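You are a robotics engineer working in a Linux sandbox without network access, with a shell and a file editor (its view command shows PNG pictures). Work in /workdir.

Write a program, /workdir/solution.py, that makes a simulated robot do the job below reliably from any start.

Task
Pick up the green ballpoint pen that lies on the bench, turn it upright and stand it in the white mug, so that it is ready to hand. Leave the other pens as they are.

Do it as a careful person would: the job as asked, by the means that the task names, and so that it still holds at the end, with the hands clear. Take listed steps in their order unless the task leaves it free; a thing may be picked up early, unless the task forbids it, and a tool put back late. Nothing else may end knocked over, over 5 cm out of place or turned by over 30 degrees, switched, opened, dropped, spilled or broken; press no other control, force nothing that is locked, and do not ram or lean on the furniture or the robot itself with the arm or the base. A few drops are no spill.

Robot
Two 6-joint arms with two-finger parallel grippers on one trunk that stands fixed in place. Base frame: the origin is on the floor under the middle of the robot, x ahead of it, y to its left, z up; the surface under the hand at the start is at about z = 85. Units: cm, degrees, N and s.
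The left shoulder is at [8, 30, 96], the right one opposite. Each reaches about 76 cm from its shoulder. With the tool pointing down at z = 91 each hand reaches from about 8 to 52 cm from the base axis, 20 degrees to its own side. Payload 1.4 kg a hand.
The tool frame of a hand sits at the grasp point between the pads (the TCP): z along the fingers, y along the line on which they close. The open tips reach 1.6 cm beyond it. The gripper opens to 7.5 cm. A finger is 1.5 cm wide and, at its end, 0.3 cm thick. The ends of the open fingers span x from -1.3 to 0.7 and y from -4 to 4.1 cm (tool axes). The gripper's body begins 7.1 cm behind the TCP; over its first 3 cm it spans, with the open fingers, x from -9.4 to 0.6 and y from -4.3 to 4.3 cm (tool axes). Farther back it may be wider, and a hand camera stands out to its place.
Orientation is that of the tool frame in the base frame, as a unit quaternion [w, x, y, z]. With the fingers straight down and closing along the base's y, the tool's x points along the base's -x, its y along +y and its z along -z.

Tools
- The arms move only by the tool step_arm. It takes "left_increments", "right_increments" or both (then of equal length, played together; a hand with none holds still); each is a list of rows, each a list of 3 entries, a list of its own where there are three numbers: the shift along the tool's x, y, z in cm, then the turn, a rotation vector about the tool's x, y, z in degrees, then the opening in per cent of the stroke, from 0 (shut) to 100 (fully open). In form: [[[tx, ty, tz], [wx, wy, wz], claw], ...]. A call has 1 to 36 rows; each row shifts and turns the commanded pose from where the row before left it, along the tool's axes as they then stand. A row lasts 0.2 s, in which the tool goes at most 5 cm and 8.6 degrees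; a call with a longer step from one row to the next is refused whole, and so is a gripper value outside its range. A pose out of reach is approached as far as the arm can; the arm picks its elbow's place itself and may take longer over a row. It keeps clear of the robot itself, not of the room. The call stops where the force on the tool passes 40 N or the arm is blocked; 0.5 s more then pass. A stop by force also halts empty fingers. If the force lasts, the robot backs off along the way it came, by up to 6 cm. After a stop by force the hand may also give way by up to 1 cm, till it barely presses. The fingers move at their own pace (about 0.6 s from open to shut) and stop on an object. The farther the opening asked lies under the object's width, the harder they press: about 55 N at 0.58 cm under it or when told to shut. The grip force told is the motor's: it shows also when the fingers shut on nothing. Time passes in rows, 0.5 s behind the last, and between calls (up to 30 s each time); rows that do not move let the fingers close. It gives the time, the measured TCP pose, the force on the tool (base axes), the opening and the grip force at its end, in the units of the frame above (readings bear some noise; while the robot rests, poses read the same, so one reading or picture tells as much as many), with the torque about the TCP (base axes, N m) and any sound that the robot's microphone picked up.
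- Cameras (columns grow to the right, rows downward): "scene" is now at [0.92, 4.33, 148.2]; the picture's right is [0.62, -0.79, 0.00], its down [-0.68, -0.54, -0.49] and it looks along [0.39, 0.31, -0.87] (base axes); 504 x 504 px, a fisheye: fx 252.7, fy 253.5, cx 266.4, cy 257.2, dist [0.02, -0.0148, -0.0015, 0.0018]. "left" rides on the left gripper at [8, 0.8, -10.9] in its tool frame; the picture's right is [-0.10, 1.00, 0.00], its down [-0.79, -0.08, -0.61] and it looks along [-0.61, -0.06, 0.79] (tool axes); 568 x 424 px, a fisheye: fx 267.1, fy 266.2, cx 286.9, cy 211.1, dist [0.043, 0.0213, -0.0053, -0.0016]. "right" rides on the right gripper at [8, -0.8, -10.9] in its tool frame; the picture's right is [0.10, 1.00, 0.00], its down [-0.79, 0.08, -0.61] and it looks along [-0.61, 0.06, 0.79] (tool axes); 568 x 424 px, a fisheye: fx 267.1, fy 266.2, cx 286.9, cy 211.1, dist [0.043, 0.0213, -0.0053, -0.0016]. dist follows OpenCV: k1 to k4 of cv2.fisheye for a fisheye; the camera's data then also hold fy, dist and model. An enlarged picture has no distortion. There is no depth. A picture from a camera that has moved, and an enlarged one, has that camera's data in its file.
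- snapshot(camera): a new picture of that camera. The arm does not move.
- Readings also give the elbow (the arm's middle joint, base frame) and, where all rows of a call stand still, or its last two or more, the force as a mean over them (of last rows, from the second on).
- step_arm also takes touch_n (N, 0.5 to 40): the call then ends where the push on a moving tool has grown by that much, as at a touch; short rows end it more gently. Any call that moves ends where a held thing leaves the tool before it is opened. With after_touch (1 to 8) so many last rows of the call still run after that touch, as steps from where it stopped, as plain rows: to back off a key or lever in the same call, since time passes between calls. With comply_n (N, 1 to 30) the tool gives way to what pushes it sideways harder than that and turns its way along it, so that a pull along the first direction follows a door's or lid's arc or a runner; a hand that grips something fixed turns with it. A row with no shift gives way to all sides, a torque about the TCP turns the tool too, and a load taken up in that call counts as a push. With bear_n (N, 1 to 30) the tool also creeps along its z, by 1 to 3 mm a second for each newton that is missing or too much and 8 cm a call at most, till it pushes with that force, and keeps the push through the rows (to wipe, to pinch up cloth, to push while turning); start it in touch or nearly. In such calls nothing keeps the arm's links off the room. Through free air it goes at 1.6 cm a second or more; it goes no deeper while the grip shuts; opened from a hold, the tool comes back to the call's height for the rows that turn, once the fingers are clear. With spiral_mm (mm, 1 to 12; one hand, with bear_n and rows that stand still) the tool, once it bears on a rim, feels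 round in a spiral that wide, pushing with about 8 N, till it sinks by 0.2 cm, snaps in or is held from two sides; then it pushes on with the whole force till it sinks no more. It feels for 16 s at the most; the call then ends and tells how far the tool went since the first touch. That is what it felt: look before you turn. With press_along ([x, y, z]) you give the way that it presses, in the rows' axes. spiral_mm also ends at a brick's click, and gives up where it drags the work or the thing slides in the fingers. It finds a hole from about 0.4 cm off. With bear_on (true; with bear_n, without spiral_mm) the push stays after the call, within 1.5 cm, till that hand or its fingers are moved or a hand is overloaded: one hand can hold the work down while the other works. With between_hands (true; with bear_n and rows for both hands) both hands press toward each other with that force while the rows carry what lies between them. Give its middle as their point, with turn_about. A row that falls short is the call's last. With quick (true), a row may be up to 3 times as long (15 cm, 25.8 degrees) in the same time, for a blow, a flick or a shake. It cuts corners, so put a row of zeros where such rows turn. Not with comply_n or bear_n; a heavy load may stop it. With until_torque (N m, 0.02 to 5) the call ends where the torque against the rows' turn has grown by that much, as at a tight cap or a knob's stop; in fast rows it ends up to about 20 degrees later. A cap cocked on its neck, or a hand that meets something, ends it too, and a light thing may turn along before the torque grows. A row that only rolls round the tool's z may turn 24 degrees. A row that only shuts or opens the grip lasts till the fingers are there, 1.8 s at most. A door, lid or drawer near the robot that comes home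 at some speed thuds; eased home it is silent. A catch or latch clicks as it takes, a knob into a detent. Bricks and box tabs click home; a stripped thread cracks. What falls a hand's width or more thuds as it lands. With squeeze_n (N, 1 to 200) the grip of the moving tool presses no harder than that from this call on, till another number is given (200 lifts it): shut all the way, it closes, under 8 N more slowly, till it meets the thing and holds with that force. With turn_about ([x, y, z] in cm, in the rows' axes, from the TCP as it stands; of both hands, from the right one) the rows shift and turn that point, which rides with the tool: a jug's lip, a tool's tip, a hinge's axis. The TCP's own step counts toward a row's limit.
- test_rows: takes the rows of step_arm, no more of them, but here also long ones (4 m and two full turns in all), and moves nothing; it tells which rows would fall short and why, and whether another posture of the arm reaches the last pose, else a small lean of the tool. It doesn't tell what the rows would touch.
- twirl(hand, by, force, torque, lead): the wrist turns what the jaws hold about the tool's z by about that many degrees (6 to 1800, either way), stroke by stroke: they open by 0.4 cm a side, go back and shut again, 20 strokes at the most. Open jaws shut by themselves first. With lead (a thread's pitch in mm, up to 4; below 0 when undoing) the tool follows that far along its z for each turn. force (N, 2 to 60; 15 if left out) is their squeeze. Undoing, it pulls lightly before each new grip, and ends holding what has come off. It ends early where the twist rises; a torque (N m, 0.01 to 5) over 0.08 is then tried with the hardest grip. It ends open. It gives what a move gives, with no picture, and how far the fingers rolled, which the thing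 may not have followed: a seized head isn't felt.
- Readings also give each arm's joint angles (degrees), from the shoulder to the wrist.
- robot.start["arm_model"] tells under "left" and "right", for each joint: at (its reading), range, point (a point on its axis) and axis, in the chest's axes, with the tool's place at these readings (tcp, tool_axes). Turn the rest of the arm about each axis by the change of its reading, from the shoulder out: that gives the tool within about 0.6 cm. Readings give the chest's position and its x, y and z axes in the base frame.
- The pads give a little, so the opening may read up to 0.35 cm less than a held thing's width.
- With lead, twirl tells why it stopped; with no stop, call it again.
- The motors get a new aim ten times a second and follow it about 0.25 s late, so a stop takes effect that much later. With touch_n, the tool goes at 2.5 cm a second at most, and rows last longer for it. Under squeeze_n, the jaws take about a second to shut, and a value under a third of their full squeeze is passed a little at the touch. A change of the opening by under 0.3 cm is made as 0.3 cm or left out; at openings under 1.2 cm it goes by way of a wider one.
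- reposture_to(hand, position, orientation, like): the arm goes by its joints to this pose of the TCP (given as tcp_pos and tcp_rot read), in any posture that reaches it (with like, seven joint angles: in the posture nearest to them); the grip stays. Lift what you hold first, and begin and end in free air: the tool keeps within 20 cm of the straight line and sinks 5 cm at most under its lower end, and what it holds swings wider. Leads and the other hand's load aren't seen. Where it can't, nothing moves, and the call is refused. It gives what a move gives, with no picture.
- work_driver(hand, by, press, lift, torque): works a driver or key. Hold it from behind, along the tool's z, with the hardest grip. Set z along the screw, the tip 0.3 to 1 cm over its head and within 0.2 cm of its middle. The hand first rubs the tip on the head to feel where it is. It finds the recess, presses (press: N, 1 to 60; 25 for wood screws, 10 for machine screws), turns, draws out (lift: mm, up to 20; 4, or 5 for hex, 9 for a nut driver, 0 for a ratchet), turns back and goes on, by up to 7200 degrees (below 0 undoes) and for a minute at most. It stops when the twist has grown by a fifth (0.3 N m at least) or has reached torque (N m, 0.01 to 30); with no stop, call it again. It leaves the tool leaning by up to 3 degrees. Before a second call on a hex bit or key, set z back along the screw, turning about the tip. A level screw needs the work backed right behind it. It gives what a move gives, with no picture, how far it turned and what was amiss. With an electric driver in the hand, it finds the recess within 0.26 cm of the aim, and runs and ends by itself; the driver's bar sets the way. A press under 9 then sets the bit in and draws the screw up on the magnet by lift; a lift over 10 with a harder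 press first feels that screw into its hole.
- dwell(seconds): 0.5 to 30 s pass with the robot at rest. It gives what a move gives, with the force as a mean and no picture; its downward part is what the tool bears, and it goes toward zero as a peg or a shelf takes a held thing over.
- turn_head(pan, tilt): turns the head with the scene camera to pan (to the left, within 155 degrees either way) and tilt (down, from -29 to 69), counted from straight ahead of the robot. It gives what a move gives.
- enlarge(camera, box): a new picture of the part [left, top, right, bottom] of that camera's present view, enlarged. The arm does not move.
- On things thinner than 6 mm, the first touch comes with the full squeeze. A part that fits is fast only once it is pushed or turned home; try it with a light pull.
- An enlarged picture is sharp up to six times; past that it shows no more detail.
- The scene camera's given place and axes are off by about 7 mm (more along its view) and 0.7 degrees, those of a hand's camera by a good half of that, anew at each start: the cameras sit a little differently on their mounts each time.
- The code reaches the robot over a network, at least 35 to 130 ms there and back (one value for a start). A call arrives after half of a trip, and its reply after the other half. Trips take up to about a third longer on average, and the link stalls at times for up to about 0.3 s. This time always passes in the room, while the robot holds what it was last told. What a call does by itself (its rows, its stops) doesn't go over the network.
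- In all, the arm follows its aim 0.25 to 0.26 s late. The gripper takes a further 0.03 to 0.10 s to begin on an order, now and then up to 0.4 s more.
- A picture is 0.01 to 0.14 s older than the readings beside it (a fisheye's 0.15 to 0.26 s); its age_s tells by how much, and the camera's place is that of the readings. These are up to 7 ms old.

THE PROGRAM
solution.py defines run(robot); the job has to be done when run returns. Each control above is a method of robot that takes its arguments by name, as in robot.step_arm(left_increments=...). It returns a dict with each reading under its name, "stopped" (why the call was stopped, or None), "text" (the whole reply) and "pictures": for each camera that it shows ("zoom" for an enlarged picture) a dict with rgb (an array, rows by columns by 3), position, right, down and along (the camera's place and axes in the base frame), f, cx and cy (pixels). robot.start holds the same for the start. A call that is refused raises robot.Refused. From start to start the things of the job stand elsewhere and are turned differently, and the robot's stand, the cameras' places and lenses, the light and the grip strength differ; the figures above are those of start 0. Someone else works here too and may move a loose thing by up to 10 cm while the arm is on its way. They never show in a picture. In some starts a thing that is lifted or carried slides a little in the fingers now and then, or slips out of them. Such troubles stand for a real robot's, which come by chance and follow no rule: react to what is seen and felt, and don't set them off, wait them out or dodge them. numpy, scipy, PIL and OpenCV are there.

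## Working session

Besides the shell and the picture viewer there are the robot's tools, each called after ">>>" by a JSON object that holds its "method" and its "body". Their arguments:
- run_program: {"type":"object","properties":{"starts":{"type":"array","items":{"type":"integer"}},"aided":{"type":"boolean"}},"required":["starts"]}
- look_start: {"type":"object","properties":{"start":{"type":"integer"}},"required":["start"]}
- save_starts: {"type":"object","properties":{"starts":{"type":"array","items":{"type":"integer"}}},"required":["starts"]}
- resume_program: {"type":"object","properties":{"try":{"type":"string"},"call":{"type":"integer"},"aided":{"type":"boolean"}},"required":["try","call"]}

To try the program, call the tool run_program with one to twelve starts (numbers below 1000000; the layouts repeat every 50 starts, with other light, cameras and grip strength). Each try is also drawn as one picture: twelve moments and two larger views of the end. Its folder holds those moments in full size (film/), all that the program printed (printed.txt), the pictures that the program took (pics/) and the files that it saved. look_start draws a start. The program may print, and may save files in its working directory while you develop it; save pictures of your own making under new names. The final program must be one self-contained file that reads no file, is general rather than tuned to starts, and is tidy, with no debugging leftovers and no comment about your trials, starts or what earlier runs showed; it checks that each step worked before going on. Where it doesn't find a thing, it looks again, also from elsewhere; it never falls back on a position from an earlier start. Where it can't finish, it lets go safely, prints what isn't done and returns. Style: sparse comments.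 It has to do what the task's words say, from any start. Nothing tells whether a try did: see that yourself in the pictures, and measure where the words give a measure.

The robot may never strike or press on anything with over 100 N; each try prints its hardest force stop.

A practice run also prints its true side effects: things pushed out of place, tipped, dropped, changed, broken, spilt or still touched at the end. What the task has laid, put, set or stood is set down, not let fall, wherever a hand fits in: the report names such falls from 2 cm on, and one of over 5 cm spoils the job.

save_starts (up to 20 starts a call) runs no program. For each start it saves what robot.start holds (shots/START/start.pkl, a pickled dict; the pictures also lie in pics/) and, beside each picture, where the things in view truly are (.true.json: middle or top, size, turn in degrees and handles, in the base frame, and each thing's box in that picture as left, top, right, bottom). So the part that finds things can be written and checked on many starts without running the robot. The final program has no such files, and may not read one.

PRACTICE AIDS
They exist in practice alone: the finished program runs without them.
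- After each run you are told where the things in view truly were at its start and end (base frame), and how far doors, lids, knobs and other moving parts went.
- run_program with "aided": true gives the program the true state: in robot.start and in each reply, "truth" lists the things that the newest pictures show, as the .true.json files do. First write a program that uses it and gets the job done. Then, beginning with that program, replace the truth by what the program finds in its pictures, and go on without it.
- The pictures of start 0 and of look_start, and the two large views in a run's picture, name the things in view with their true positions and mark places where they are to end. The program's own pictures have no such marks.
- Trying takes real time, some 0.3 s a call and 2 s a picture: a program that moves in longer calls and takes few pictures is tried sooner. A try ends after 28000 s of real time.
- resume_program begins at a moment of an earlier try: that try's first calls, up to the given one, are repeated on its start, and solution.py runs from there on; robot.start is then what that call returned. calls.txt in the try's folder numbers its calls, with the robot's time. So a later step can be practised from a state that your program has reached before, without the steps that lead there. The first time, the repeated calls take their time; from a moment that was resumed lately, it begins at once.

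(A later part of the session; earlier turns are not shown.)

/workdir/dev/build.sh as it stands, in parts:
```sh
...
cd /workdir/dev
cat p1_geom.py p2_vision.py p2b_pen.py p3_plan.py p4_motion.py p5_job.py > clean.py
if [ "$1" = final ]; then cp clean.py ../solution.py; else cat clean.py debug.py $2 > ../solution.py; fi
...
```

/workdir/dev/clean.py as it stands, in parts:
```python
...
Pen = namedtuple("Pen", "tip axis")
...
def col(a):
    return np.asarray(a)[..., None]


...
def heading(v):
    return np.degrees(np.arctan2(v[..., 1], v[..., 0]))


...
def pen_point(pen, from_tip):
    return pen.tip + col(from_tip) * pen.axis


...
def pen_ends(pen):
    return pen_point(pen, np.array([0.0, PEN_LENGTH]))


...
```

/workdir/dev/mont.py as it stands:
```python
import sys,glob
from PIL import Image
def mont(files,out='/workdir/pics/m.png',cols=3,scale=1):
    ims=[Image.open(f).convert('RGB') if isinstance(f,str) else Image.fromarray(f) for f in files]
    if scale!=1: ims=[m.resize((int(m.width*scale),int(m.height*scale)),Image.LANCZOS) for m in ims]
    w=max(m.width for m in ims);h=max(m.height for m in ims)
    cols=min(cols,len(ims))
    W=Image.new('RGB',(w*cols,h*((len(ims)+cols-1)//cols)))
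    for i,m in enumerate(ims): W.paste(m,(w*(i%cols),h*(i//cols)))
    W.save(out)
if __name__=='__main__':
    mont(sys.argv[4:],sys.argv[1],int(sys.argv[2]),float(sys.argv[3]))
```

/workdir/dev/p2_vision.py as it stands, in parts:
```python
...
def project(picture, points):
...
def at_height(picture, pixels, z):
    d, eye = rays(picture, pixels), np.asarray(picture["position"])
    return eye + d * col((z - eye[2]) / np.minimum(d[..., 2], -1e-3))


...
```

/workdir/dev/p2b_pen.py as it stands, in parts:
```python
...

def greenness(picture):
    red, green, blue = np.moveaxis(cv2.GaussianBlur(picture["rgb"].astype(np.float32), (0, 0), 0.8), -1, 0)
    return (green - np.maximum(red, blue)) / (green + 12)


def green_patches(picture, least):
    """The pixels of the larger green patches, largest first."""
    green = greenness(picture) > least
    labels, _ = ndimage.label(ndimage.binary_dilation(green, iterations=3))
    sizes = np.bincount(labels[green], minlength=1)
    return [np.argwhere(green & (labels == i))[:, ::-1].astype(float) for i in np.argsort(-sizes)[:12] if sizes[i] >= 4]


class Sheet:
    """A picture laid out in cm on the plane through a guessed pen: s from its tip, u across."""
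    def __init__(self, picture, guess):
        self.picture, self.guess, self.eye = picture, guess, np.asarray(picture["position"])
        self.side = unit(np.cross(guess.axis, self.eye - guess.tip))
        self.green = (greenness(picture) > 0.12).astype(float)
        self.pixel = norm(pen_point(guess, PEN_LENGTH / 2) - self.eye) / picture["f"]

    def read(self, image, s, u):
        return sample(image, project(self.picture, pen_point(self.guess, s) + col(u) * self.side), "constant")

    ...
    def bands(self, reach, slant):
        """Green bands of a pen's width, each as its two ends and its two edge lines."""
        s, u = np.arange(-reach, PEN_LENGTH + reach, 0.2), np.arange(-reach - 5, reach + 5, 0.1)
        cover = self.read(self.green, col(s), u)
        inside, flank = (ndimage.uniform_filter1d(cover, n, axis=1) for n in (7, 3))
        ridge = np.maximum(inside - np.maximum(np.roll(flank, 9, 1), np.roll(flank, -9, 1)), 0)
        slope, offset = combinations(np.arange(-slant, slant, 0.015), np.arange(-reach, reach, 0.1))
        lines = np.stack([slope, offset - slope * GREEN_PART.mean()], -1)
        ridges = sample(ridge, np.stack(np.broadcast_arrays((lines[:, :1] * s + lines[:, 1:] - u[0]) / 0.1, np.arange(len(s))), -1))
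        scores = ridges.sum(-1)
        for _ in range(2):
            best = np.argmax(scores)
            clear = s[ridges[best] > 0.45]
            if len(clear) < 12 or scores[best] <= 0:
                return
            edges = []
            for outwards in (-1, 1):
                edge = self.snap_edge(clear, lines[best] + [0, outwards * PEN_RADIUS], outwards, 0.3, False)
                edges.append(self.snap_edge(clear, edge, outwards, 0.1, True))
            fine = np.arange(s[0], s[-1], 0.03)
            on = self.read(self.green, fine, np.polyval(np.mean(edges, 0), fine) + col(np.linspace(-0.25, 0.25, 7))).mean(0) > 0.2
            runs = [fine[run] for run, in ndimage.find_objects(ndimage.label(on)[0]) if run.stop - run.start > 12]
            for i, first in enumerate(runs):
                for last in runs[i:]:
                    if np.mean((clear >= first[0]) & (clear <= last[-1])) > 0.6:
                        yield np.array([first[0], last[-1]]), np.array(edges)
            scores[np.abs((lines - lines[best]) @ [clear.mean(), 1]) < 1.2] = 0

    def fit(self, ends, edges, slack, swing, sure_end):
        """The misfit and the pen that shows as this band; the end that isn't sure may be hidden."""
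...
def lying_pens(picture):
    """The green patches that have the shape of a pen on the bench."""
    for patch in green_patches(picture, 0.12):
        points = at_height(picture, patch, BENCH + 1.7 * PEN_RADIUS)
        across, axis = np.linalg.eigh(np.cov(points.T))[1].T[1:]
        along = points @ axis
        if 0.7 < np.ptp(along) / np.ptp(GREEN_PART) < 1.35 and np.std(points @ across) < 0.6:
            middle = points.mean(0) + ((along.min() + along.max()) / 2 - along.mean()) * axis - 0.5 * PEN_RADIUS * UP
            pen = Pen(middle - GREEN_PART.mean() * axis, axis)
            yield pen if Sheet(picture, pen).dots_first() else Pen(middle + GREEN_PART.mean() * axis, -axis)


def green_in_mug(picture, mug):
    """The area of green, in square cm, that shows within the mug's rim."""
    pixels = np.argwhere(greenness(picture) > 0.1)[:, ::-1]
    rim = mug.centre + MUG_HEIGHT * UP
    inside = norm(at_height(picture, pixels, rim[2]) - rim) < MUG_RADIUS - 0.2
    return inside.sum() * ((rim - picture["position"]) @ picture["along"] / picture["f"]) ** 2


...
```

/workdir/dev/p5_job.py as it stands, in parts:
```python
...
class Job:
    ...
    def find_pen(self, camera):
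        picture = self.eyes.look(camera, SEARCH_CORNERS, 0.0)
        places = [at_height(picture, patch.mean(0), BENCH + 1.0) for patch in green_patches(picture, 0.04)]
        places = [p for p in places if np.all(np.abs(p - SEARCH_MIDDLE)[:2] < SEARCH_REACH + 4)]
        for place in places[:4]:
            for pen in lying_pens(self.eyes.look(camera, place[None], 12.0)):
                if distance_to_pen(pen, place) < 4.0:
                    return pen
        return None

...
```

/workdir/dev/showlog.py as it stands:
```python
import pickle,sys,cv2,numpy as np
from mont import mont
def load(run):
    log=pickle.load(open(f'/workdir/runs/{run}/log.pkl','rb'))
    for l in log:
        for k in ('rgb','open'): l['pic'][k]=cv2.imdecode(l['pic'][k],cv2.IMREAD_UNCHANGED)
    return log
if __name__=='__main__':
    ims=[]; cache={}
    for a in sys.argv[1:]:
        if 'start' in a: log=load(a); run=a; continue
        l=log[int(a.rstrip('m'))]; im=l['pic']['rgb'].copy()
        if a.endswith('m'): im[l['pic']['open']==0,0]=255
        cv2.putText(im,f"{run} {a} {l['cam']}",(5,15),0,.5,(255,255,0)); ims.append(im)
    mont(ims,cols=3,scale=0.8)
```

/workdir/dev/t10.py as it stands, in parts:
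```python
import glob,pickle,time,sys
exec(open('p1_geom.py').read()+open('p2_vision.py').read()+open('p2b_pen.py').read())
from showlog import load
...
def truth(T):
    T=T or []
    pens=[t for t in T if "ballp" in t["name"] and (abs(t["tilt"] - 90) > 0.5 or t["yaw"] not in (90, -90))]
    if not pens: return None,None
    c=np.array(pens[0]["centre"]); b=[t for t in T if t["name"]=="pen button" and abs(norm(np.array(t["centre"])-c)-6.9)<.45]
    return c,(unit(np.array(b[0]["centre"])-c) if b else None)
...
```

```bash
cd /workdir/dev; cat > t11.py <<'E'
exec(open('t10.py').read().split("if __name__")[0])
from mont import mont
out=[]
for a in sys.argv[1:]:
    if 'start' in a: L=load(a); continue
    l=L[int(a)]; pic=l['pic']; g,slack,swing,sure=l['locate']; g=Pen(*g)
    sheet=Sheet(pic,g); im=pic['rgb'].copy()
    B=list(sheet.bands(1.0+2.5*min(np.max(slack),2.5),min(0.1+2.5*np.max(swing),0.8)))
    F=[sheet.fit(e,ed,slack,swing,sure) for e,ed in B]
    print(a,[(round(f[0],1),b[0]) for f,b in zip(F,B)],'true',truth(l['truth']))
    for uv in project(pic,pen_ends(g)): cv2.circle(im,tuple(uv.round().astype(int)),4,(0,255,255),1)
    if B:
        i=int(np.argmin([f[0] for f in F])); e,ed=B[i]; print('   ',pen_point(F[i][1],6.35),F[i][1].axis)
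        for line in ed:
            uv=project(pic,pen_point(g,e)+col(np.polyval(line,e))*sheet.side).round().astype(int); cv2.line(im,tuple(uv[0]),tuple(uv[1]),(255,0,255),1)
    out.append(im)
mont(out,cols=3)
E
python t11.py 011_start3 13 15 011_start7 10
```

```text
13 [(np.float64(8.8), array([ 1.63, 11.38]))] true (array([ 58.4, -11.3, 100.1]), array([0.55, 0.51, 0.66]))
    [ 59.72 -10.89  99.86] [0.66 0.46 0.6 ]
15 [(np.float64(15.4), array([ 1.63, 12.22]))] true (array([ 53.7,  -4.6, 107. ]), array([-0.01, -0.07,  1.  ]))
    [ 54.69  -4.55 106.4 ] [ 0.22 -0.28  0.93]
10 [(np.float64(19.8), array([ 5. , 16.1])), (np.float64(72.0), array([ 6.8, 16.1])), (np.float64(52.7), array([ 7.91, 16.1 ]))] true (array([57.9, -2.9, 99.7]), array([0.62, 0.65, 0.43]))
    [ 58.8   -2.42 101.57] [0.8  0.47 0.37]
```

View /workdir/pics/m.png

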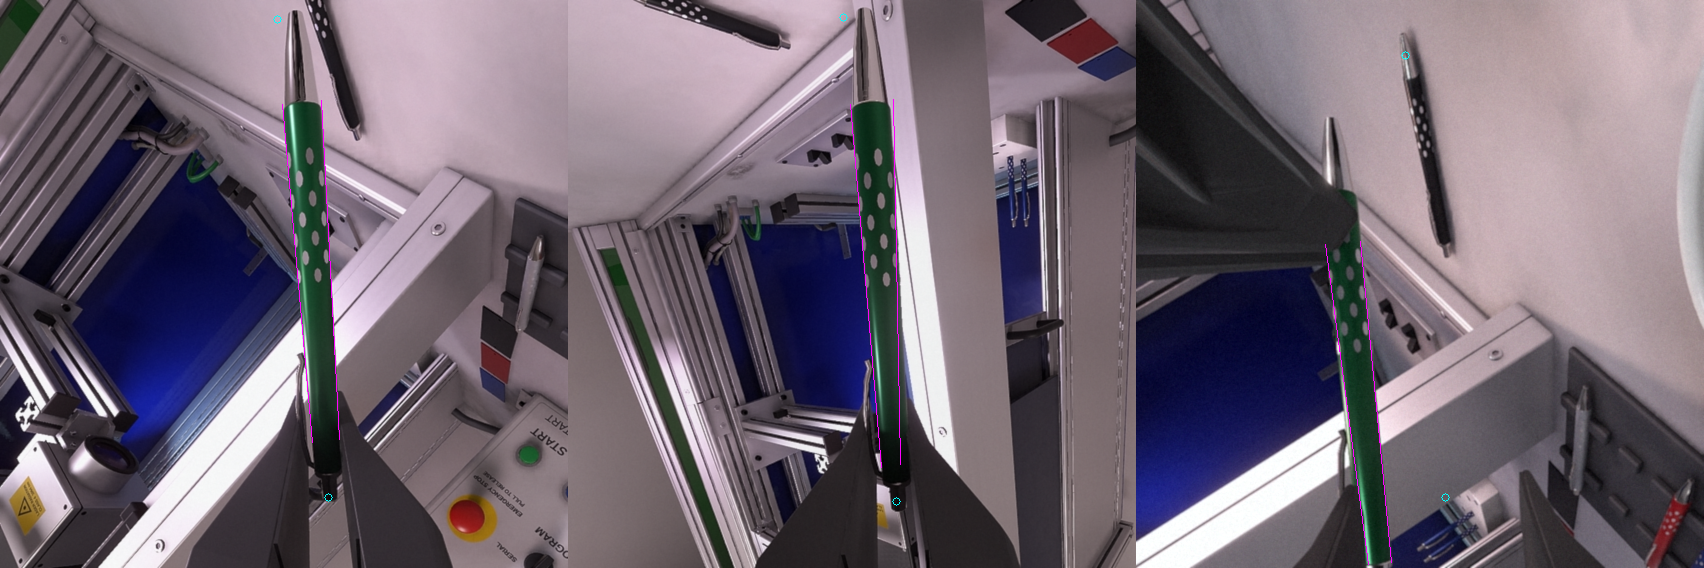

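```bash
cd /workdir/dev; cat > t12.py <<'E'
exec(open('t10.py').read().split("if __name__")[0])
from mont import mont
def g2(picture):
    rgb=cv2.GaussianBlur(picture["rgb"].astype(np.float32),(0,0),0.8)
    grey=rgb.mean(-1); lit=rgb[(grey>np.median(grey))&(grey<240)]
    red,green,blue=np.moveaxis(rgb/np.median(lit/lit.mean(-1,keepdims=True),0),-1,0)
    return (green-np.maximum(red,blue))/(green+8)
out=[]
for run,k in (('011_start3',15),('011_start3',13),('011_start8',15),('011_start7',19)):
    pic=load(run)[k]['pic']
    a=(255*(pic['rgb']/255.)**0.5).astype(np.uint8)[60:520,240:380]
    b=np.clip(greenness(pic)*500+60,0,255).astype(np.uint8)[60:520,240:380]; c=np.clip(g2(pic)*500+60,0,255).astype(np.uint8)[60:520,240:380]
    out.append(np.hstack([a,np.dstack([b,b,255*(b>120)]).astype(np.uint8),np.dstack([c,c,255*(c>135)]).astype(np.uint8)]))
mont(out,cols=4)
E
python t12.py
```

```text
(no output)
```

View /workdir/pics/m.png

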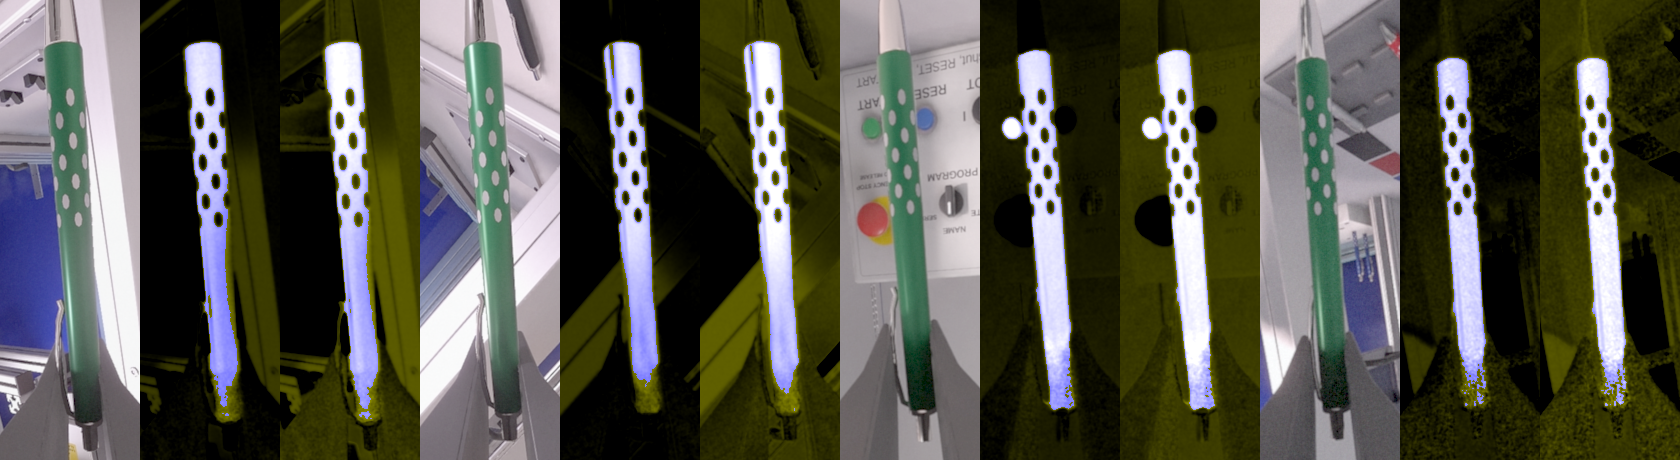

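```bash
cd /workdir/dev; python - <<'E'
s=open('p2b_pen.py').read()
a=s.index("def greenness"); b=s.index("def green_patches")
s=s[:a]+'''def greenness(picture):
    rgb = cv2.GaussianBlur(picture["rgb"].astype(np.float32), (0, 0), 0.8) + 1.0
    grey = rgb.mean(-1)
    cast = np.median((rgb / col(grey))[grey >= np.median(grey)], axis=0)
    red, green, blue = np.moveaxis(rgb / np.clip(cast, 0.85, 1.15), -1, 0)
    return (green - np.maximum(red, blue)) / (green + 8)


'''+s[b:]
s=s.replace("self.green = (greenness(picture) > 0.12).astype(float)","self.green = np.clip(greenness(picture) / 0.12 - 0.25, 0, 1)")
s=s.replace(".mean(0) > 0.2\n",".mean(0) > 0.25\n")
s=s.replace("green_patches(picture, 0.12)","green_patches(picture, 0.15)").replace("greenness(picture) > 0.1)","greenness(picture) > 0.13)")
open('p2b_pen.py','w').write(s)
s=open('p5_job.py').read()
s=s.replace("green_patches(picture, 0.04)","green_patches(picture, 0.1)")
open('p5_job.py','w').write(s)
E
python t10.py 010 011;  python - <<'E'
import glob,pickle
exec(open('/workdir/dev/t10.py').read().split("if __name__")[0])
for f in sorted(glob.glob('../runs/009_*/log.pkl')):
    L=pickle.load(open(f,'rb'))
    pen=[t for t in L[0]['truth'] if 'ballp' in t['name'] and t['yaw']==85][0]
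    P=[at_height(L[2]['zoom'],p.mean(0),86)[:2].round().tolist()+[len(p)] for p in green_patches(L[2]['zoom'],0.1)]
    print([((pen_point(p,6.35)-pen['centre']).round(1).tolist(),round(float(heading(p.axis)),1)) for p in lying_pens(L[0]['zoom'])],[p for p in P if p[0]<85])
E
```

```text
010_start1 5r:2/11.9/3° 7r:0/11.5/3° 8r:0/11.8/3° 10l:2/11.2/5° 11l:1/10.9/4° 13l:1/11.1/4° 15l:0/10.9/4° 16s:17/6.8/4° 17s:15/6.5/4° 0.06
010_start4 5r:2/10.3/2° 7r:1/11.3/2° 8r:0/11.6/2° 10l:3/11.7/4° 11l:0/11.0/4° 13l:0/11.1/4° 15l:1/11.0/5° 16s:16/6.6/4° 17s:18/6.6/3° 0.06
011_start0 5r:2/13.1/4° 7r:0/11.8/4° 8r:1/12.4/- 10l:3/11.1/4° 11l:2/11.2/4° 15l:0/11.0/3° 17l:0/11.0/4° 18s:14/8.4/5° 0.06
011_start2 5r:2/11.3/4° 7r:1/12.6/4° 8r:0/11.9/- 10l:2/11.7/6° 11l:2/10.9/5° 13l:2/11.1/4° 15l:1/11.1/2° 16s:15/6.6/2° 0.06
011_start3 5r:2/9.7/4° 7r:0/11.7/4° 8r:0/13.5/- 10l:3/10.9/3° 11l:1/11.1/3° 13l:1/11.1/6° 15l:1/11.2/6° 16s:20/4.5/7° 0.06
011_start5 5r:2/11.5/2° 7r:0/11.7/3° 8r:1/12.2/2° 10l:3/11.1/3° 11l:0/10.9/3° 13l:1/11.0/4° 15l:1/11.0/2° 16s:16/7.4/3° 0.06
011_start6 5r:1/10.6/3° 7r:0/11.8/4° 8r:1/13.1/- 10l:0/10.9/2° 11l:1/10.9/1° 13l:1/11.2/2° 15l:0/11.1/2° 16s:14/6.3/2° 0.06
011_start7 5r:2/10.1/2° 7r:0/11.9/- 8r:0/13.8/- 10l:17/11.2/3° 14l:4/13.1/3° 15l:0/11.1/4° 17l:0/11.1/5° 19l:1/10.9/3° 20s:15/6.7/4° 0.07
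011_start8 5r:2/10.9/3° 7r:0/11.8/3° 8r:0/11.5/- 10l:1/11.0/2° 11l:0/10.9/2° 13l:1/11.1/5° 15l:0/11.1/7° 16l:0/11.0/6° 18l:27/11.9/23° 19r:none 20r:none 0.07
011_start9 5r:2/9.4/4° 7r:1/12.2/- 8r:0/13.6/- 9r:1/11.3/- 10r:0/12.8/- 12l:3/11.4/5° 13l:0/10.9/3° 15l:1/11.0/3° 17l:1/10.9/2° 18s:11/7.6/2° 0.06
[([-1.1, -0.4, -0.2], 1.2)] [[60.0, -10.0, 141]]
[([1.0, -0.2, -0.2], 1.2)] [[62.0, -5.0, 162]]
[([0.0, 1.7, -0.2], 1.9)] [[61.0, -8.0, 148]]
[([-0.0, 0.4, -0.2], 1.2)] [[66.0, -15.0, 133]]
[([-1.4, -0.9, -0.2], 1.4)] [[59.0, -6.0, 149]]
[([-0.7, 0.2, -0.2], 1.5)] [[60.0, -10.0, 148]]
[([-0.7, 0.2, -0.2], 1.4)] [[55.0, -15.0, 171]]
[([0.4, 0.9, -0.2], 0.5)] [[66.0, -14.0, 113]]
[([-0.5, -1.5, -0.2], 0.2)] [[65.0, -11.0, 128]]
[([1.5, -0.9, -0.2], 1.6)] [[62.0, -6.0, 134]]
[([-0.1, 0.8, -0.2], 1.1)] [[61.0, -9.0, 135]]
[([1.0, -0.3, -0.2], 1.5)] [[62.0, -10.0, 136]]
```

```bash
cd /workdir/dev; ls; cat build.sh; cat p1_geom.py p2_vision.py
```

```text
build.sh
clean.py
debug.py
exp1.py
exp2.py
g.py
kin.py
lib.py
mont.py
p1_geom.py
p2_vision.py
p2b_pen.py
p3_plan.py
p4_motion.py
p5_job.py
showlog.py
summ.py
t1.py
t10.py
t11.py
t12.py
t2.py
t3.py
t4.py
t5.py
t6.py
t7.py
t8.py
t9.py
truth.py
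#!/bin/bash
cd /workdir/dev
cat p1_geom.py p2_vision.py p2b_pen.py p3_plan.py p4_motion.py p5_job.py > clean.py
if [ "$1" = final ]; then cp clean.py ../solution.py; else cat clean.py debug.py $2 > ../solution.py; fi
python -c "import runpy; runpy.run_path('/workdir/solution.py')" && wc -l ../solution.py
"""Stand the green pen, tip down, in the white mug.

One hand picks the pen up near its tip and passes it to the other hand, which takes it
near the button, turns it upright and lowers it onto the bottom of the mug.
Units are cm and degrees; a pose is a position and a rotation matrix in the base frame.
"""
from collections import namedtuple

import cv2
import numpy as np
from scipy import ndimage, optimize
from scipy.spatial.transform import Rotation

UP = np.array([0.0, 0.0, 1.0])
SIDE = {"left": 1.0, "right": -1.0}
OTHER = {"left": "right", "right": "left"}

BENCH = 85.0
PEN_LENGTH, PEN_RADIUS = 13.8, 0.49
GREEN_PART = np.array([1.85, 12.5])
MUG_RADIUS, MUG_HEIGHT, MUG_FLOOR = 3.9, 9.5, 1.1

UPPER_ARM, FOREARM, WRIST_LINK, ELBOW_STRAIGHT = 26.4, 25.23, 7.38, 13.75
WRIST_IN_TOOL = np.array([-4.33, 0.0, -16.67])
JOINT_LOW = np.array([-140.0, -88.0, 20.0, -88.0, -88.0, -118.0])
JOINT_HIGH = np.array([140.0, 118.0, 175.0, 88.0, 88.0, 118.0])
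STROKE = 7.5
FINGERTIP_PAD = np.array([0.15, 0.0, 1.25])
FINGER_PAD = np.array([-0.3, 0.0, 0.1])

# The axis of a pen points from its tip to its button.
Pen = namedtuple("Pen", "tip axis")
# A mug's handle may point in any of the listed directions.
Mug = namedtuple("Mug", "centre handles")


class Setback(Exception):
    """A step did not work; the job is taken up again from a new look."""


# ---------------------------------------------------------------- geometry

def dot(a, b):
    return np.sum(a * b, axis=-1)


def col(a):
    return np.asarray(a)[..., None]


def norm(a):
    return np.linalg.norm(a, axis=-1)


def unit(a):
    return a / col(norm(a) + 1e-12)


def angle_between(a, b):
    return np.degrees(np.arccos(np.clip(dot(unit(a), unit(b)), -1, 1)))


def heading(v):
    return np.degrees(np.arctan2(v[..., 1], v[..., 0]))


def level(azimuth):
    a = np.radians(azimuth)
    return np.stack([np.cos(a), np.sin(a), 0 * a], -1)


def turn(axis, degrees):
    vectors = unit(np.asarray(axis, float)) * col(np.radians(degrees))
    return Rotation.from_rotvec(vectors.reshape(-1, 3)).as_matrix().reshape(vectors.shape + (3,))


def turn_size(A, B):
    return np.degrees(np.arccos(np.clip((np.sum(A * B, axis=(-1, -2)) - 1) / 2, -1, 1)))


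def align(a, b):
    return turn(np.cross(a, b) + 1e-9, angle_between(a, b))


def aim(azimuth, tilt, roll=0.0):
    """Fingers tilted out from straight down towards an azimuth, hand camera underneath."""
    return turn(UP, azimuth) @ turn([0, 1, 0], 180.0 - np.asarray(tilt)) @ turn(UP, roll)


def combinations(*values):
    return [g.ravel().astype(float) for g in np.meshgrid(*values, indexing="ij")]


def pen_point(pen, from_tip):
    return pen.tip + col(from_tip) * pen.axis


def place_on_pen(pen, points):
    return dot(points - pen.tip, pen.axis)


def distance_to_pen(pen, points):
    return norm(points - pen_point(pen, np.clip(place_on_pen(pen, points), 0, PEN_LENGTH)))


def pen_ends(pen):
    return pen_point(pen, np.array([0.0, PEN_LENGTH]))


def pen_to_base(pen, p, R):
    return Pen(p + R @ pen.tip, R @ pen.axis)


def pen_to_tool(pen, p, R):
    return Pen(R.T @ (pen.tip - p), R.T @ pen.axis)


# ---------------------------------------------------------------- arm model

def arm_root(hand):
    return np.array([6.0, 30.0 * SIDE[hand], 96.0])


def joints_for(hand, p, R):
    wrist = p + R @ WRIST_IN_TOOL - arm_root(hand)
    yaw = heading(wrist)
    out, side = level(yaw), level(yaw + 90)
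    x, z = R[..., 0], R[..., 2]
    pitch = np.arctan2(dot(z, out), z[..., 2]) % (2 * np.pi)
    link = col(np.sin(pitch)) * out + col(np.cos(pitch)) * UP
    joint = wrist - WRIST_LINK * link
    r, h = dot(joint, out) - 2.0, joint[..., 2]
    cosine = (r * r + h * h - UPPER_ARM ** 2 - FOREARM ** 2) / (2 * UPPER_ARM * FOREARM)
    bend = np.arccos(np.clip(cosine, -1, 1))
    lift = np.arctan2(r, h) - np.arctan2(FOREARM * np.sin(bend), UPPER_ARM + FOREARM * np.cos(bend))
    elbow = bend + np.radians(ELBOW_STRAIGHT)
    hinge = np.cross(side, link)
    swing = np.arcsin(np.clip(dot(z, side), -1, 1))
    roll = np.arctan2(dot(x, np.cross(z, hinge)), dot(x, hinge))
    return np.degrees(np.stack([np.radians(yaw), lift, elbow, pitch - lift - elbow, swing, roll], -1))


def arm_links(hand, q):
    """Shoulder, elbow, pitch joint, wrist, the wrist's hinge axis and the tool's pose."""
    out, side = level(q[..., 0]), level(q[..., 0] + 90)
    a = np.radians(q)

    def sloped(angle):
        return col(np.sin(angle)) * out + col(np.cos(angle)) * UP

    shoulder = arm_root(hand) + 2.0 * out
    elbow = shoulder + UPPER_ARM * sloped(a[..., 1])
    joint = elbow + FOREARM * sloped(a[..., 1] + a[..., 2] - np.radians(ELBOW_STRAIGHT))
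    link = sloped(a[..., 1] + a[..., 2] + a[..., 3])
    wrist = joint + WRIST_LINK * link
    hinge = np.cross(side, link)
    z = col(np.cos(a[..., 4])) * link + col(np.sin(a[..., 4])) * side
    x = col(np.cos(a[..., 5])) * hinge + col(np.sin(a[..., 5])) * np.cross(z, hinge)
    R = np.stack([x, np.cross(z, x), z], -1)
    return shoulder, elbow, joint, wrist, hinge, wrist - R @ WRIST_IN_TOOL, R


def pose_for(hand, q):
    return arm_links(hand, q)[-2:]


def joint_margin(q):
    return np.minimum(q - JOINT_LOW, JOINT_HIGH - q).min(-1)


def camera_in_tool(hand):
    return np.array([8.0, 0.8 * SIDE[hand], -10.9])


FINGERTIP_BALLS = 4


def arm_balls(hand, q, opening, held=None):
    """Centres and radii of balls that cover the fingers, the hand, the arm and a held pen."""
    finger = [(0.2, 0.15, 1.1, 0.5), (-0.4, 0.3, -0.3, 1.0), (-0.6, 0.7, -2.2, 1.3), (-2.8, 0.6, -2.4, 1.2)]
    finger += [(x, 1.4, -4.9, 1.6) for x in (-0.8, -3.2, -5.6, -8.0)]
    balls = [(x, s * (opening / 2 + y), z, r) for x, y, z, r in finger for s in (1, -1)]
    balls += [(x, y, -7.0, 1.7) for x in (-0.8, -4.3, -7.9) for y in (-2.8, 0.0, 2.8)]
    balls += [(-4.3, 0, z, 3.2) for z in (-10.5, -13.5)] + [(-8.3, 0, -9.0, 2.0)]
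    balls += [(x, 0.1 * x * SIDE[hand], -11.7, r) for x, r in ((0, 0.9), (2.5, 0.9), (5, 0.9), (8.7, 1.8))]
    if held is not None:
        balls += [(*pen_point(held, s), 0.7) for s in np.linspace(0.3, PEN_LENGTH - 0.3, 8)]
    balls = np.array(balls)
    shoulder, elbow, joint, wrist, hinge, p, R = arm_links(hand, q)
    arm = [wrist, wrist - 5.5 * hinge] + [joint + t * (elbow - joint) for t in np.linspace(0, 1, 6)]
    arm += [(shoulder + 2 * elbow) / 3]
    centres = p[..., None, :] + balls[:, :3] @ np.swapaxes(R, -1, -2)
    radii = np.r_[balls[:, 3], 3.6, np.full(len(arm) - 1, 4.4)]
    return np.concatenate([centres, np.stack(arm, -2)], -2), radii


def ball_gaps(centres, radii, others, other_radii):
    squares = (dot(centres, centres)[..., :, None] + dot(others, others)[..., None, :]
               - 2 * centres @ np.swapaxes(others, -1, -2))
    return (np.sqrt(np.maximum(squares, 0)) - other_radii).min(-1) - radii


def mug_gaps(centres, radii, mug):
    d = centres - mug.centre
    over = np.maximum(d[..., 2] - MUG_HEIGHT, 0)
    body = np.hypot(np.maximum(norm(d[..., :2]) - MUG_RADIUS, 0), over)
    outwards = (d @ mug.handles.T).max(-1)
    along = np.clip(outwards, MUG_RADIUS, 7.2)
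    beside = np.sqrt(np.maximum(dot(d[..., :2], d[..., :2]) - 2 * along * outwards + along ** 2, 0)) - 0.7
    handle = np.hypot(np.maximum(beside, 0), np.maximum(d[..., 2] - MUG_HEIGHT + 0.7, 0))
    return np.minimum(body, handle) - radii


def sight_gap(eye, targets, centres, radii):
    """How far the balls stay from the lines of sight from an eye to the targets."""
    lines = (targets - eye[..., None, :])[..., :, None, :]
    offsets = (centres - eye[..., None, :])[..., None, :, :]
    t = np.clip(dot(offsets, lines) / dot(lines, lines), 0, 1)
    return (norm(offsets - col(t) * lines) - radii).min((-1, -2))


# ---------------------------------------------------------------- cameras

def camera_axes(picture):
    return np.array([picture["right"], picture["down"], picture["along"]], float)


def project(picture, points):
    x, y, z = np.moveaxis((points - np.asarray(picture["position"])) @ camera_axes(picture).T, -1, 0)
    if picture.get("model") == "fisheye":
        r = np.hypot(x, y) + 1e-12
        t = np.arctan2(r, z)
        scale = t * (1 + sum(k * t ** (2 * i + 2) for i, k in enumerate(picture["dist"]))) / r
    else:
        scale = 1 / np.maximum(z, 1e-3)
    fy = picture.get("fy", picture["f"])
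    return np.stack([picture["cx"] + picture["f"] * scale * x, picture["cy"] + fy * scale * y], -1)


def rays(picture, pixels):
    """Directions through the pixels of an enlarged picture."""
    x = (pixels[..., 0] - picture["cx"]) / picture["f"]
    y = (pixels[..., 1] - picture["cy"]) / picture.get("fy", picture["f"])
    return unit(np.stack([x, y, np.ones_like(x)], -1) @ camera_axes(picture))


def at_height(picture, pixels, z):
    d, eye = rays(picture, pixels), np.asarray(picture["position"])
    return eye + d * col((z - eye[2]) / np.minimum(d[..., 2], -1e-3))


def sample(image, pixels, outside="nearest"):
    return ndimage.map_coordinates(image, [pixels[..., 1], pixels[..., 0]], order=1, mode=outside)


def log_grey(picture):
    return np.log(cv2.GaussianBlur(picture["rgb"].mean(-1), (0, 0), 0.7) + 8.0)


def open_view(picture, centres, radii):
    """1 at the pixels that none of the balls covers, else 0."""
    mask = np.ones(picture["rgb"].shape[:2], np.uint8)
    depths = (centres - picture["position"]) @ picture["along"]
    for pixel, radius, depth in zip(project(picture, centres), radii, depths):
        if depth > 10:
            cv2.circle(mask, (int(pixel[0]), int(pixel[1])), int(picture["f"] * (radius + 0.5) / depth), 0, -1)
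    return mask


def visible(picture, pixels):
    return ndimage.map_coordinates(picture["open"], [pixels[..., 1], pixels[..., 0]], order=0) > 0


# ---------------------------------------------------------------- finding the mug

def rim_scores(picture, centres, least_seen):
    """How well a bright ring of the rim's size, darker inside, fits round each centre (1 at best)."""
    grey = log_grey(picture)
    total, count, before = 0.0, 0, None
    for way in level(np.arange(0, 360, 10)):
        pixels = [project(picture, centres + MUG_HEIGHT * UP + r * way) for r in MUG_RADIUS + np.array([-0.7, -0.2, 0.3])]
        inner, rim, outer = (sample(grey, uv) for uv in pixels)
        outside = np.tanh((rim - outer) / 0.06)
        edges = 0.55 * np.tanh((rim - inner) / 0.12) + 0.45 * np.maximum(outside, -0.5 * outside)
        even = 1.0 if before is None else np.exp(-((rim - before) / 0.2) ** 2)
        seen = visible(picture, pixels[1])
        total = total + np.maximum(edges, 0) * even * seen * (inner > rim - 1.2)
        count, before = count + seen, rim
    return total / np.maximum(count, 36 * least_seen)


def best_rims(picture, middle, reach, step, count=1, least_seen=0.65):
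    x, y = combinations(*(m + np.arange(-r, r + step / 2, step) for m, r in zip(middle[:2], np.broadcast_to(reach, 2))))
    centres = np.stack([x, y, np.full(len(x), BENCH)], -1)
    scores, found = rim_scores(picture, centres, least_seen), []
    for _ in range(count):
        i = np.argmax(scores)
        found.append((centres[i], scores[i]))
        scores = np.where(norm(centres - centres[i]) > MUG_RADIUS, scores, 0)
    return found


HANDLE_LINE = np.array([(4.5, 8.1), (5.3, 8.3), (6.3, 7.8), (6.95, 6.6), (7.05, 5.4), (6.6, 4.0), (5.7, 2.6), (4.6, 1.8)])


def find_handles(picture, centre):
    """The level directions in which the outline of a handle fits well or can't be seen."""
    grey, eye = log_grey(picture), np.asarray(picture["position"])
    line = ndimage.zoom(HANDLE_LINE, (4, 1), order=1)
    slope = unit(np.gradient(line, axis=0))
    out = level(np.arange(0, 360, 3))[:, None]
    points = centre + line[:, :1] * out + line[:, 1:] * UP
    tangent, side = slope[:, :1] * out + slope[:, 1:] * UP, np.cross(UP, out)
    view = unit(points - eye)
    across = unit(np.cross(view, tangent))
    half = np.hypot(0.65 * dot(across, side), 0.4 * dot(across, np.cross(side, tangent)))
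    towards_eye = points[..., None, :] - col(np.arange(0.3, 12, 0.3)) * view[..., None, :] - centre
    behind = ((norm(towards_eye[..., :2]) < MUG_RADIUS + 0.3) & (towards_eye[..., 2] < MUG_HEIGHT + 0.2)).any(-1)
    seen = ~behind & visible(picture, project(picture, points))
    edges = 0.0
    for sign in (1, -1):
        steps = [np.abs(sample(grey, project(picture, points + sign * col(half + d + 0.12) * across))
                        - sample(grey, project(picture, points + sign * col(half + d - 0.12) * across)))
                 for d in (-0.1, 0.0, 0.1)]
        edges = edges + 0.5 * np.tanh(np.max(steps, 0) / 0.08)
    white = np.median(sample(grey, project(picture, centre + MUG_HEIGHT * UP + (MUG_RADIUS - 0.2) * out)))
    bright = np.exp(2 * np.minimum(sample(grey, project(picture, points)) - white + 0.15, 0))
    scores = (edges * bright * seen).sum(-1) / (seen.sum(-1) + 2)
    return out[(scores >= 0.9 * scores.max()) | (2 * seen.sum(-1) < (~behind).sum(-1)), 0]
```

```bash
cd /workdir/dev; cat p2b_pen.py
```

```text
# ---------------------------------------------------------------- finding the pen

def greenness(picture):
    rgb = cv2.GaussianBlur(picture["rgb"].astype(np.float32), (0, 0), 0.8) + 1.0
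    grey = rgb.mean(-1)
    cast = np.median((rgb / col(grey))[grey >= np.median(grey)], axis=0)
    red, green, blue = np.moveaxis(rgb / np.clip(cast, 0.85, 1.15), -1, 0)
    return (green - np.maximum(red, blue)) / (green + 8)


def green_patches(picture, least):
    """The pixels of the larger green patches, largest first."""
    green = greenness(picture) > least
    labels, _ = ndimage.label(ndimage.binary_dilation(green, iterations=3))
    sizes = np.bincount(labels[green], minlength=1)
    return [np.argwhere(green & (labels == i))[:, ::-1].astype(float) for i in np.argsort(-sizes)[:12] if sizes[i] >= 4]


class Sheet:
    """A picture laid out in cm on the plane through a guessed pen: s from its tip, u across."""

    def __init__(self, picture, guess):
        self.picture, self.guess, self.eye = picture, guess, np.asarray(picture["position"])
        self.side = unit(np.cross(guess.axis, self.eye - guess.tip))
        self.green = np.clip(greenness(picture) / 0.12 - 0.25, 0, 1)
        self.pixel = norm(pen_point(guess, PEN_LENGTH / 2) - self.eye) / picture["f"]

    def read(self, image, s, u):
        return sample(image, project(self.picture, pen_point(self.guess, s) + col(u) * self.side), "constant")

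    def places(self, points):
        normal, d = np.cross(self.side, self.guess.axis), points - self.eye
        hit = self.eye + d * col((self.guess.tip - self.eye) @ normal / (d @ normal)) - self.guess.tip
        return hit @ self.guess.axis, hit @ self.side

    def dots_first(self):
        """Whether the half by the guessed tip is the dotted one, as it should be."""
        values = self.read(self.picture["rgb"].min(-1).astype(float), np.linspace(*GREEN_PART, 101), col(np.linspace(-0.3, 0.3, 7)))
        ripple = np.abs(values - ndimage.gaussian_filter1d(values, 3, axis=1)).mean(0)
        return ripple[10:42].mean() > ripple[59:91].mean()

    def snap_edge(self, s, line, outwards, span, by_colour):
        """The straight line near this one along which the green ends or the colour changes most."""
        offsets, share = np.arange(-0.5, 0.501, 0.01), (s - s[0]) / np.ptp(s)
        u = np.polyval(line, s) + col(offsets)
        if by_colour:
            colours = np.stack([self.read(self.picture["rgb"][..., c].astype(float), s, u) for c in range(3)], -1)
            slope = ndimage.gaussian_filter1d(colours, 2.2, axis=0, order=1)
            steep = norm(slope) + 3 * np.maximum(outwards * slope @ [1, -2, 1], 0)
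            steep = steep / (steep.max(0) + 2.0)
        else:
            steep = np.maximum(-outwards * ndimage.gaussian_filter1d(self.read(self.green, s, u), 4, axis=0, order=1), 0)
        first, last = combinations(*[np.linspace(-span, span, 31)] * 2)
        moves = col(first) + share * col(last - first)
        scores = sample(steep, np.stack(np.broadcast_arrays(np.arange(len(s)), 100 * moves + 50), -1)).sum(-1)
        return line + np.polyfit(s, moves[np.argmax(scores)], 1)

    def bands(self, reach, slant):
        """Green bands of a pen's width, each as its two ends and its two edge lines."""
        s, u = np.arange(-reach, PEN_LENGTH + reach, 0.2), np.arange(-reach - 5, reach + 5, 0.1)
        cover = self.read(self.green, col(s), u)
        inside, flank = (ndimage.uniform_filter1d(cover, n, axis=1) for n in (7, 3))
        ridge = np.maximum(inside - np.maximum(np.roll(flank, 9, 1), np.roll(flank, -9, 1)), 0)
        slope, offset = combinations(np.arange(-slant, slant, 0.015), np.arange(-reach, reach, 0.1))
        lines = np.stack([slope, offset - slope * GREEN_PART.mean()], -1)
        ridges = sample(ridge, np.stack(np.broadcast_arrays((lines[:, :1] * s + lines[:, 1:] - u[0]) / 0.1, np.arange(len(s))), -1))
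        scores = ridges.sum(-1)
        for _ in range(2):
            best = np.argmax(scores)
            clear = s[ridges[best] > 0.45]
            if len(clear) < 12 or scores[best] <= 0:
                return
            edges = []
            for outwards in (-1, 1):
                edge = self.snap_edge(clear, lines[best] + [0, outwards * PEN_RADIUS], outwards, 0.3, False)
                edges.append(self.snap_edge(clear, edge, outwards, 0.1, True))
            fine = np.arange(s[0], s[-1], 0.03)
            on = self.read(self.green, fine, np.polyval(np.mean(edges, 0), fine) + col(np.linspace(-0.25, 0.25, 7))).mean(0) > 0.25
            runs = [fine[run] for run, in ndimage.find_objects(ndimage.label(on)[0]) if run.stop - run.start > 12]
            for i, first in enumerate(runs):
                for last in runs[i:]:
                    if np.mean((clear >= first[0]) & (clear <= last[-1])) > 0.6:
                        yield np.array([first[0], last[-1]]), np.array(edges)
            scores[np.abs((lines - lines[best]) @ [clear.mean(), 1]) < 1.2] = 0

    def fit(self, ends, edges, slack, swing, sure_end):
        """The misfit and the pen that shows as this band; the end that isn't sure may be hidden."""
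        middle = pen_point(self.guess, GREEN_PART.mean())
        end_blur = (0.08 + self.pixel) / np.sin(np.radians(angle_between(self.guess.axis, self.eye - middle)))

        def model(v):
            axis = unit(self.guess.axis + v[3:6])
            return Pen(middle + v[:3] - GREEN_PART.mean() * axis, axis)

        def misfits(v):
            pen = model(v)
            centres = pen_point(pen, GREEN_PART)
            side = unit(np.cross(pen.axis, self.eye - pen.tip))
            unseen = (self.places(centres + PEN_RADIUS * np.cross(side, pen.axis))[0] - ends) * [-1, 1] / end_blur
            if unseen[1 - sure_end] > 0:
                unseen[1 - sure_end] = np.sqrt(2 * np.log1p(unseen[1 - sure_end] ** 2 / 2))
            s, u = self.places(centres + (1 + v[6]) * PEN_RADIUS * np.array([[-side], [side]]))
            off = u - edges[:, :1] * s - edges[:, 1:]
            blur = 0.02 + 0.6 * self.pixel + 0.03 * np.abs(s.mean(0) - ends)
            return np.r_[unseen, off.mean(0) / blur, (off[1] - off[0]) / blur, v[:3] / slack, v[3:6] / swing, v[6] / 0.03]

        fit = optimize.least_squares(misfits, np.zeros(7), x_scale=[1, 1, 1, 0.1, 0.1, 0.1, 0.05], max_nfev=60)
        return 2 * fit.cost, model(fit.x)


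def locate_pen(picture, guess, slack, swing, sure_end=0):
    """The pen near a guess that may be off by about slack (cm) and swing (of its unit axis)."""
    sheet = Sheet(picture, guess)
    bands = sheet.bands(1.0 + 2.5 * min(np.max(slack), 2.5), min(0.1 + 2.5 * np.max(swing), 0.8))
    fits = [sheet.fit(ends, edges, slack, swing, sure_end) for ends, edges in bands]
    misfit, pen = min(fits, key=lambda entry: entry[0], default=(np.inf, None))
    return pen if misfit < 35 else None


def lying_pens(picture):
    """The green patches that have the shape of a pen on the bench."""
    for patch in green_patches(picture, 0.15):
        points = at_height(picture, patch, BENCH + 1.7 * PEN_RADIUS)
        across, axis = np.linalg.eigh(np.cov(points.T))[1].T[1:]
        along = points @ axis
        if 0.7 < np.ptp(along) / np.ptp(GREEN_PART) < 1.35 and np.std(points @ across) < 0.6:
            middle = points.mean(0) + ((along.min() + along.max()) / 2 - along.mean()) * axis - 0.5 * PEN_RADIUS * UP
            pen = Pen(middle - GREEN_PART.mean() * axis, axis)
            yield pen if Sheet(picture, pen).dots_first() else Pen(middle + GREEN_PART.mean() * axis, -axis)


def green_in_mug(picture, mug):
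    """The area of green, in square cm, that shows within the mug's rim."""
    pixels = np.argwhere(greenness(picture) > 0.13)[:, ::-1]
    rim = mug.centre + MUG_HEIGHT * UP
    inside = norm(at_height(picture, pixels, rim[2]) - rim) < MUG_RADIUS - 0.2
    return inside.sum() * ((rim - picture["position"]) @ picture["along"] / picture["f"]) ** 2


def find_clutter(picture, points):
    """Those of the points on the bench that show something dark, or no bench at all."""
    pixels = project(picture, points)
    grey, seen = sample(log_grey(picture), pixels), visible(picture, pixels)
    return points[seen & (grey < np.percentile(grey, 70) - 0.85)]


class Eyes:
    def __init__(self, robot, arms):
        self.robot, self.arms = robot, arms
        self.mounts = {}
        self.scene_error = np.zeros(3)

    def turn_head(self, pan):
        self.arms.note(self.robot.turn_head(pan=pan, tilt=48))
        self.mounts.pop("scene", None)

    def view(self, camera):
        """The lens and the present place of a camera."""
        p, R = self.arms.pose(camera) if camera in SIDE else (np.zeros(3), np.eye(3))
        if camera not in self.mounts:
            picture = self.robot.snapshot(camera=camera)["pictures"][camera]
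            self.mounts[camera] = picture, R.T @ (picture["position"] - p), camera_axes(picture) @ R
        picture, place, axes = self.mounts[camera]
        right, down, along = axes @ R.T
        return self.corrected(camera, dict(picture, position=p + R @ place, right=right, down=down, along=along))

    def corrected(self, camera, picture):
        return dict(picture, position=picture["position"] - self.scene_error * (camera == "scene"))

    def look(self, camera, points, margin):
        """An enlarged picture of the points and so many cm around them."""
        view = self.view(camera)
        around = margin * np.vstack([camera_axes(view)[:2], -camera_axes(view)[:2]])
        size = np.array(view["rgb"].shape[1::-1])
        pixels = np.clip(project(view, (points[:, None] + around).reshape(-1, 3)), 0, size)
        half = np.clip(np.ptp(pixels, axis=0).max() / 2, 42, size.min() / 2)
        middle = np.clip((pixels.min(0) + pixels.max(0)) / 2, half, size - half)
        box = [int(v) for v in (*(middle - half), *(middle + half))]
        picture = self.corrected(camera, self.robot.enlarge(camera=camera, box=box)["pictures"]["zoom"])
        picture["open"] = np.minimum(*(open_view(picture, *self.arms.balls(hand)) for hand in SIDE))
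        return picture
```

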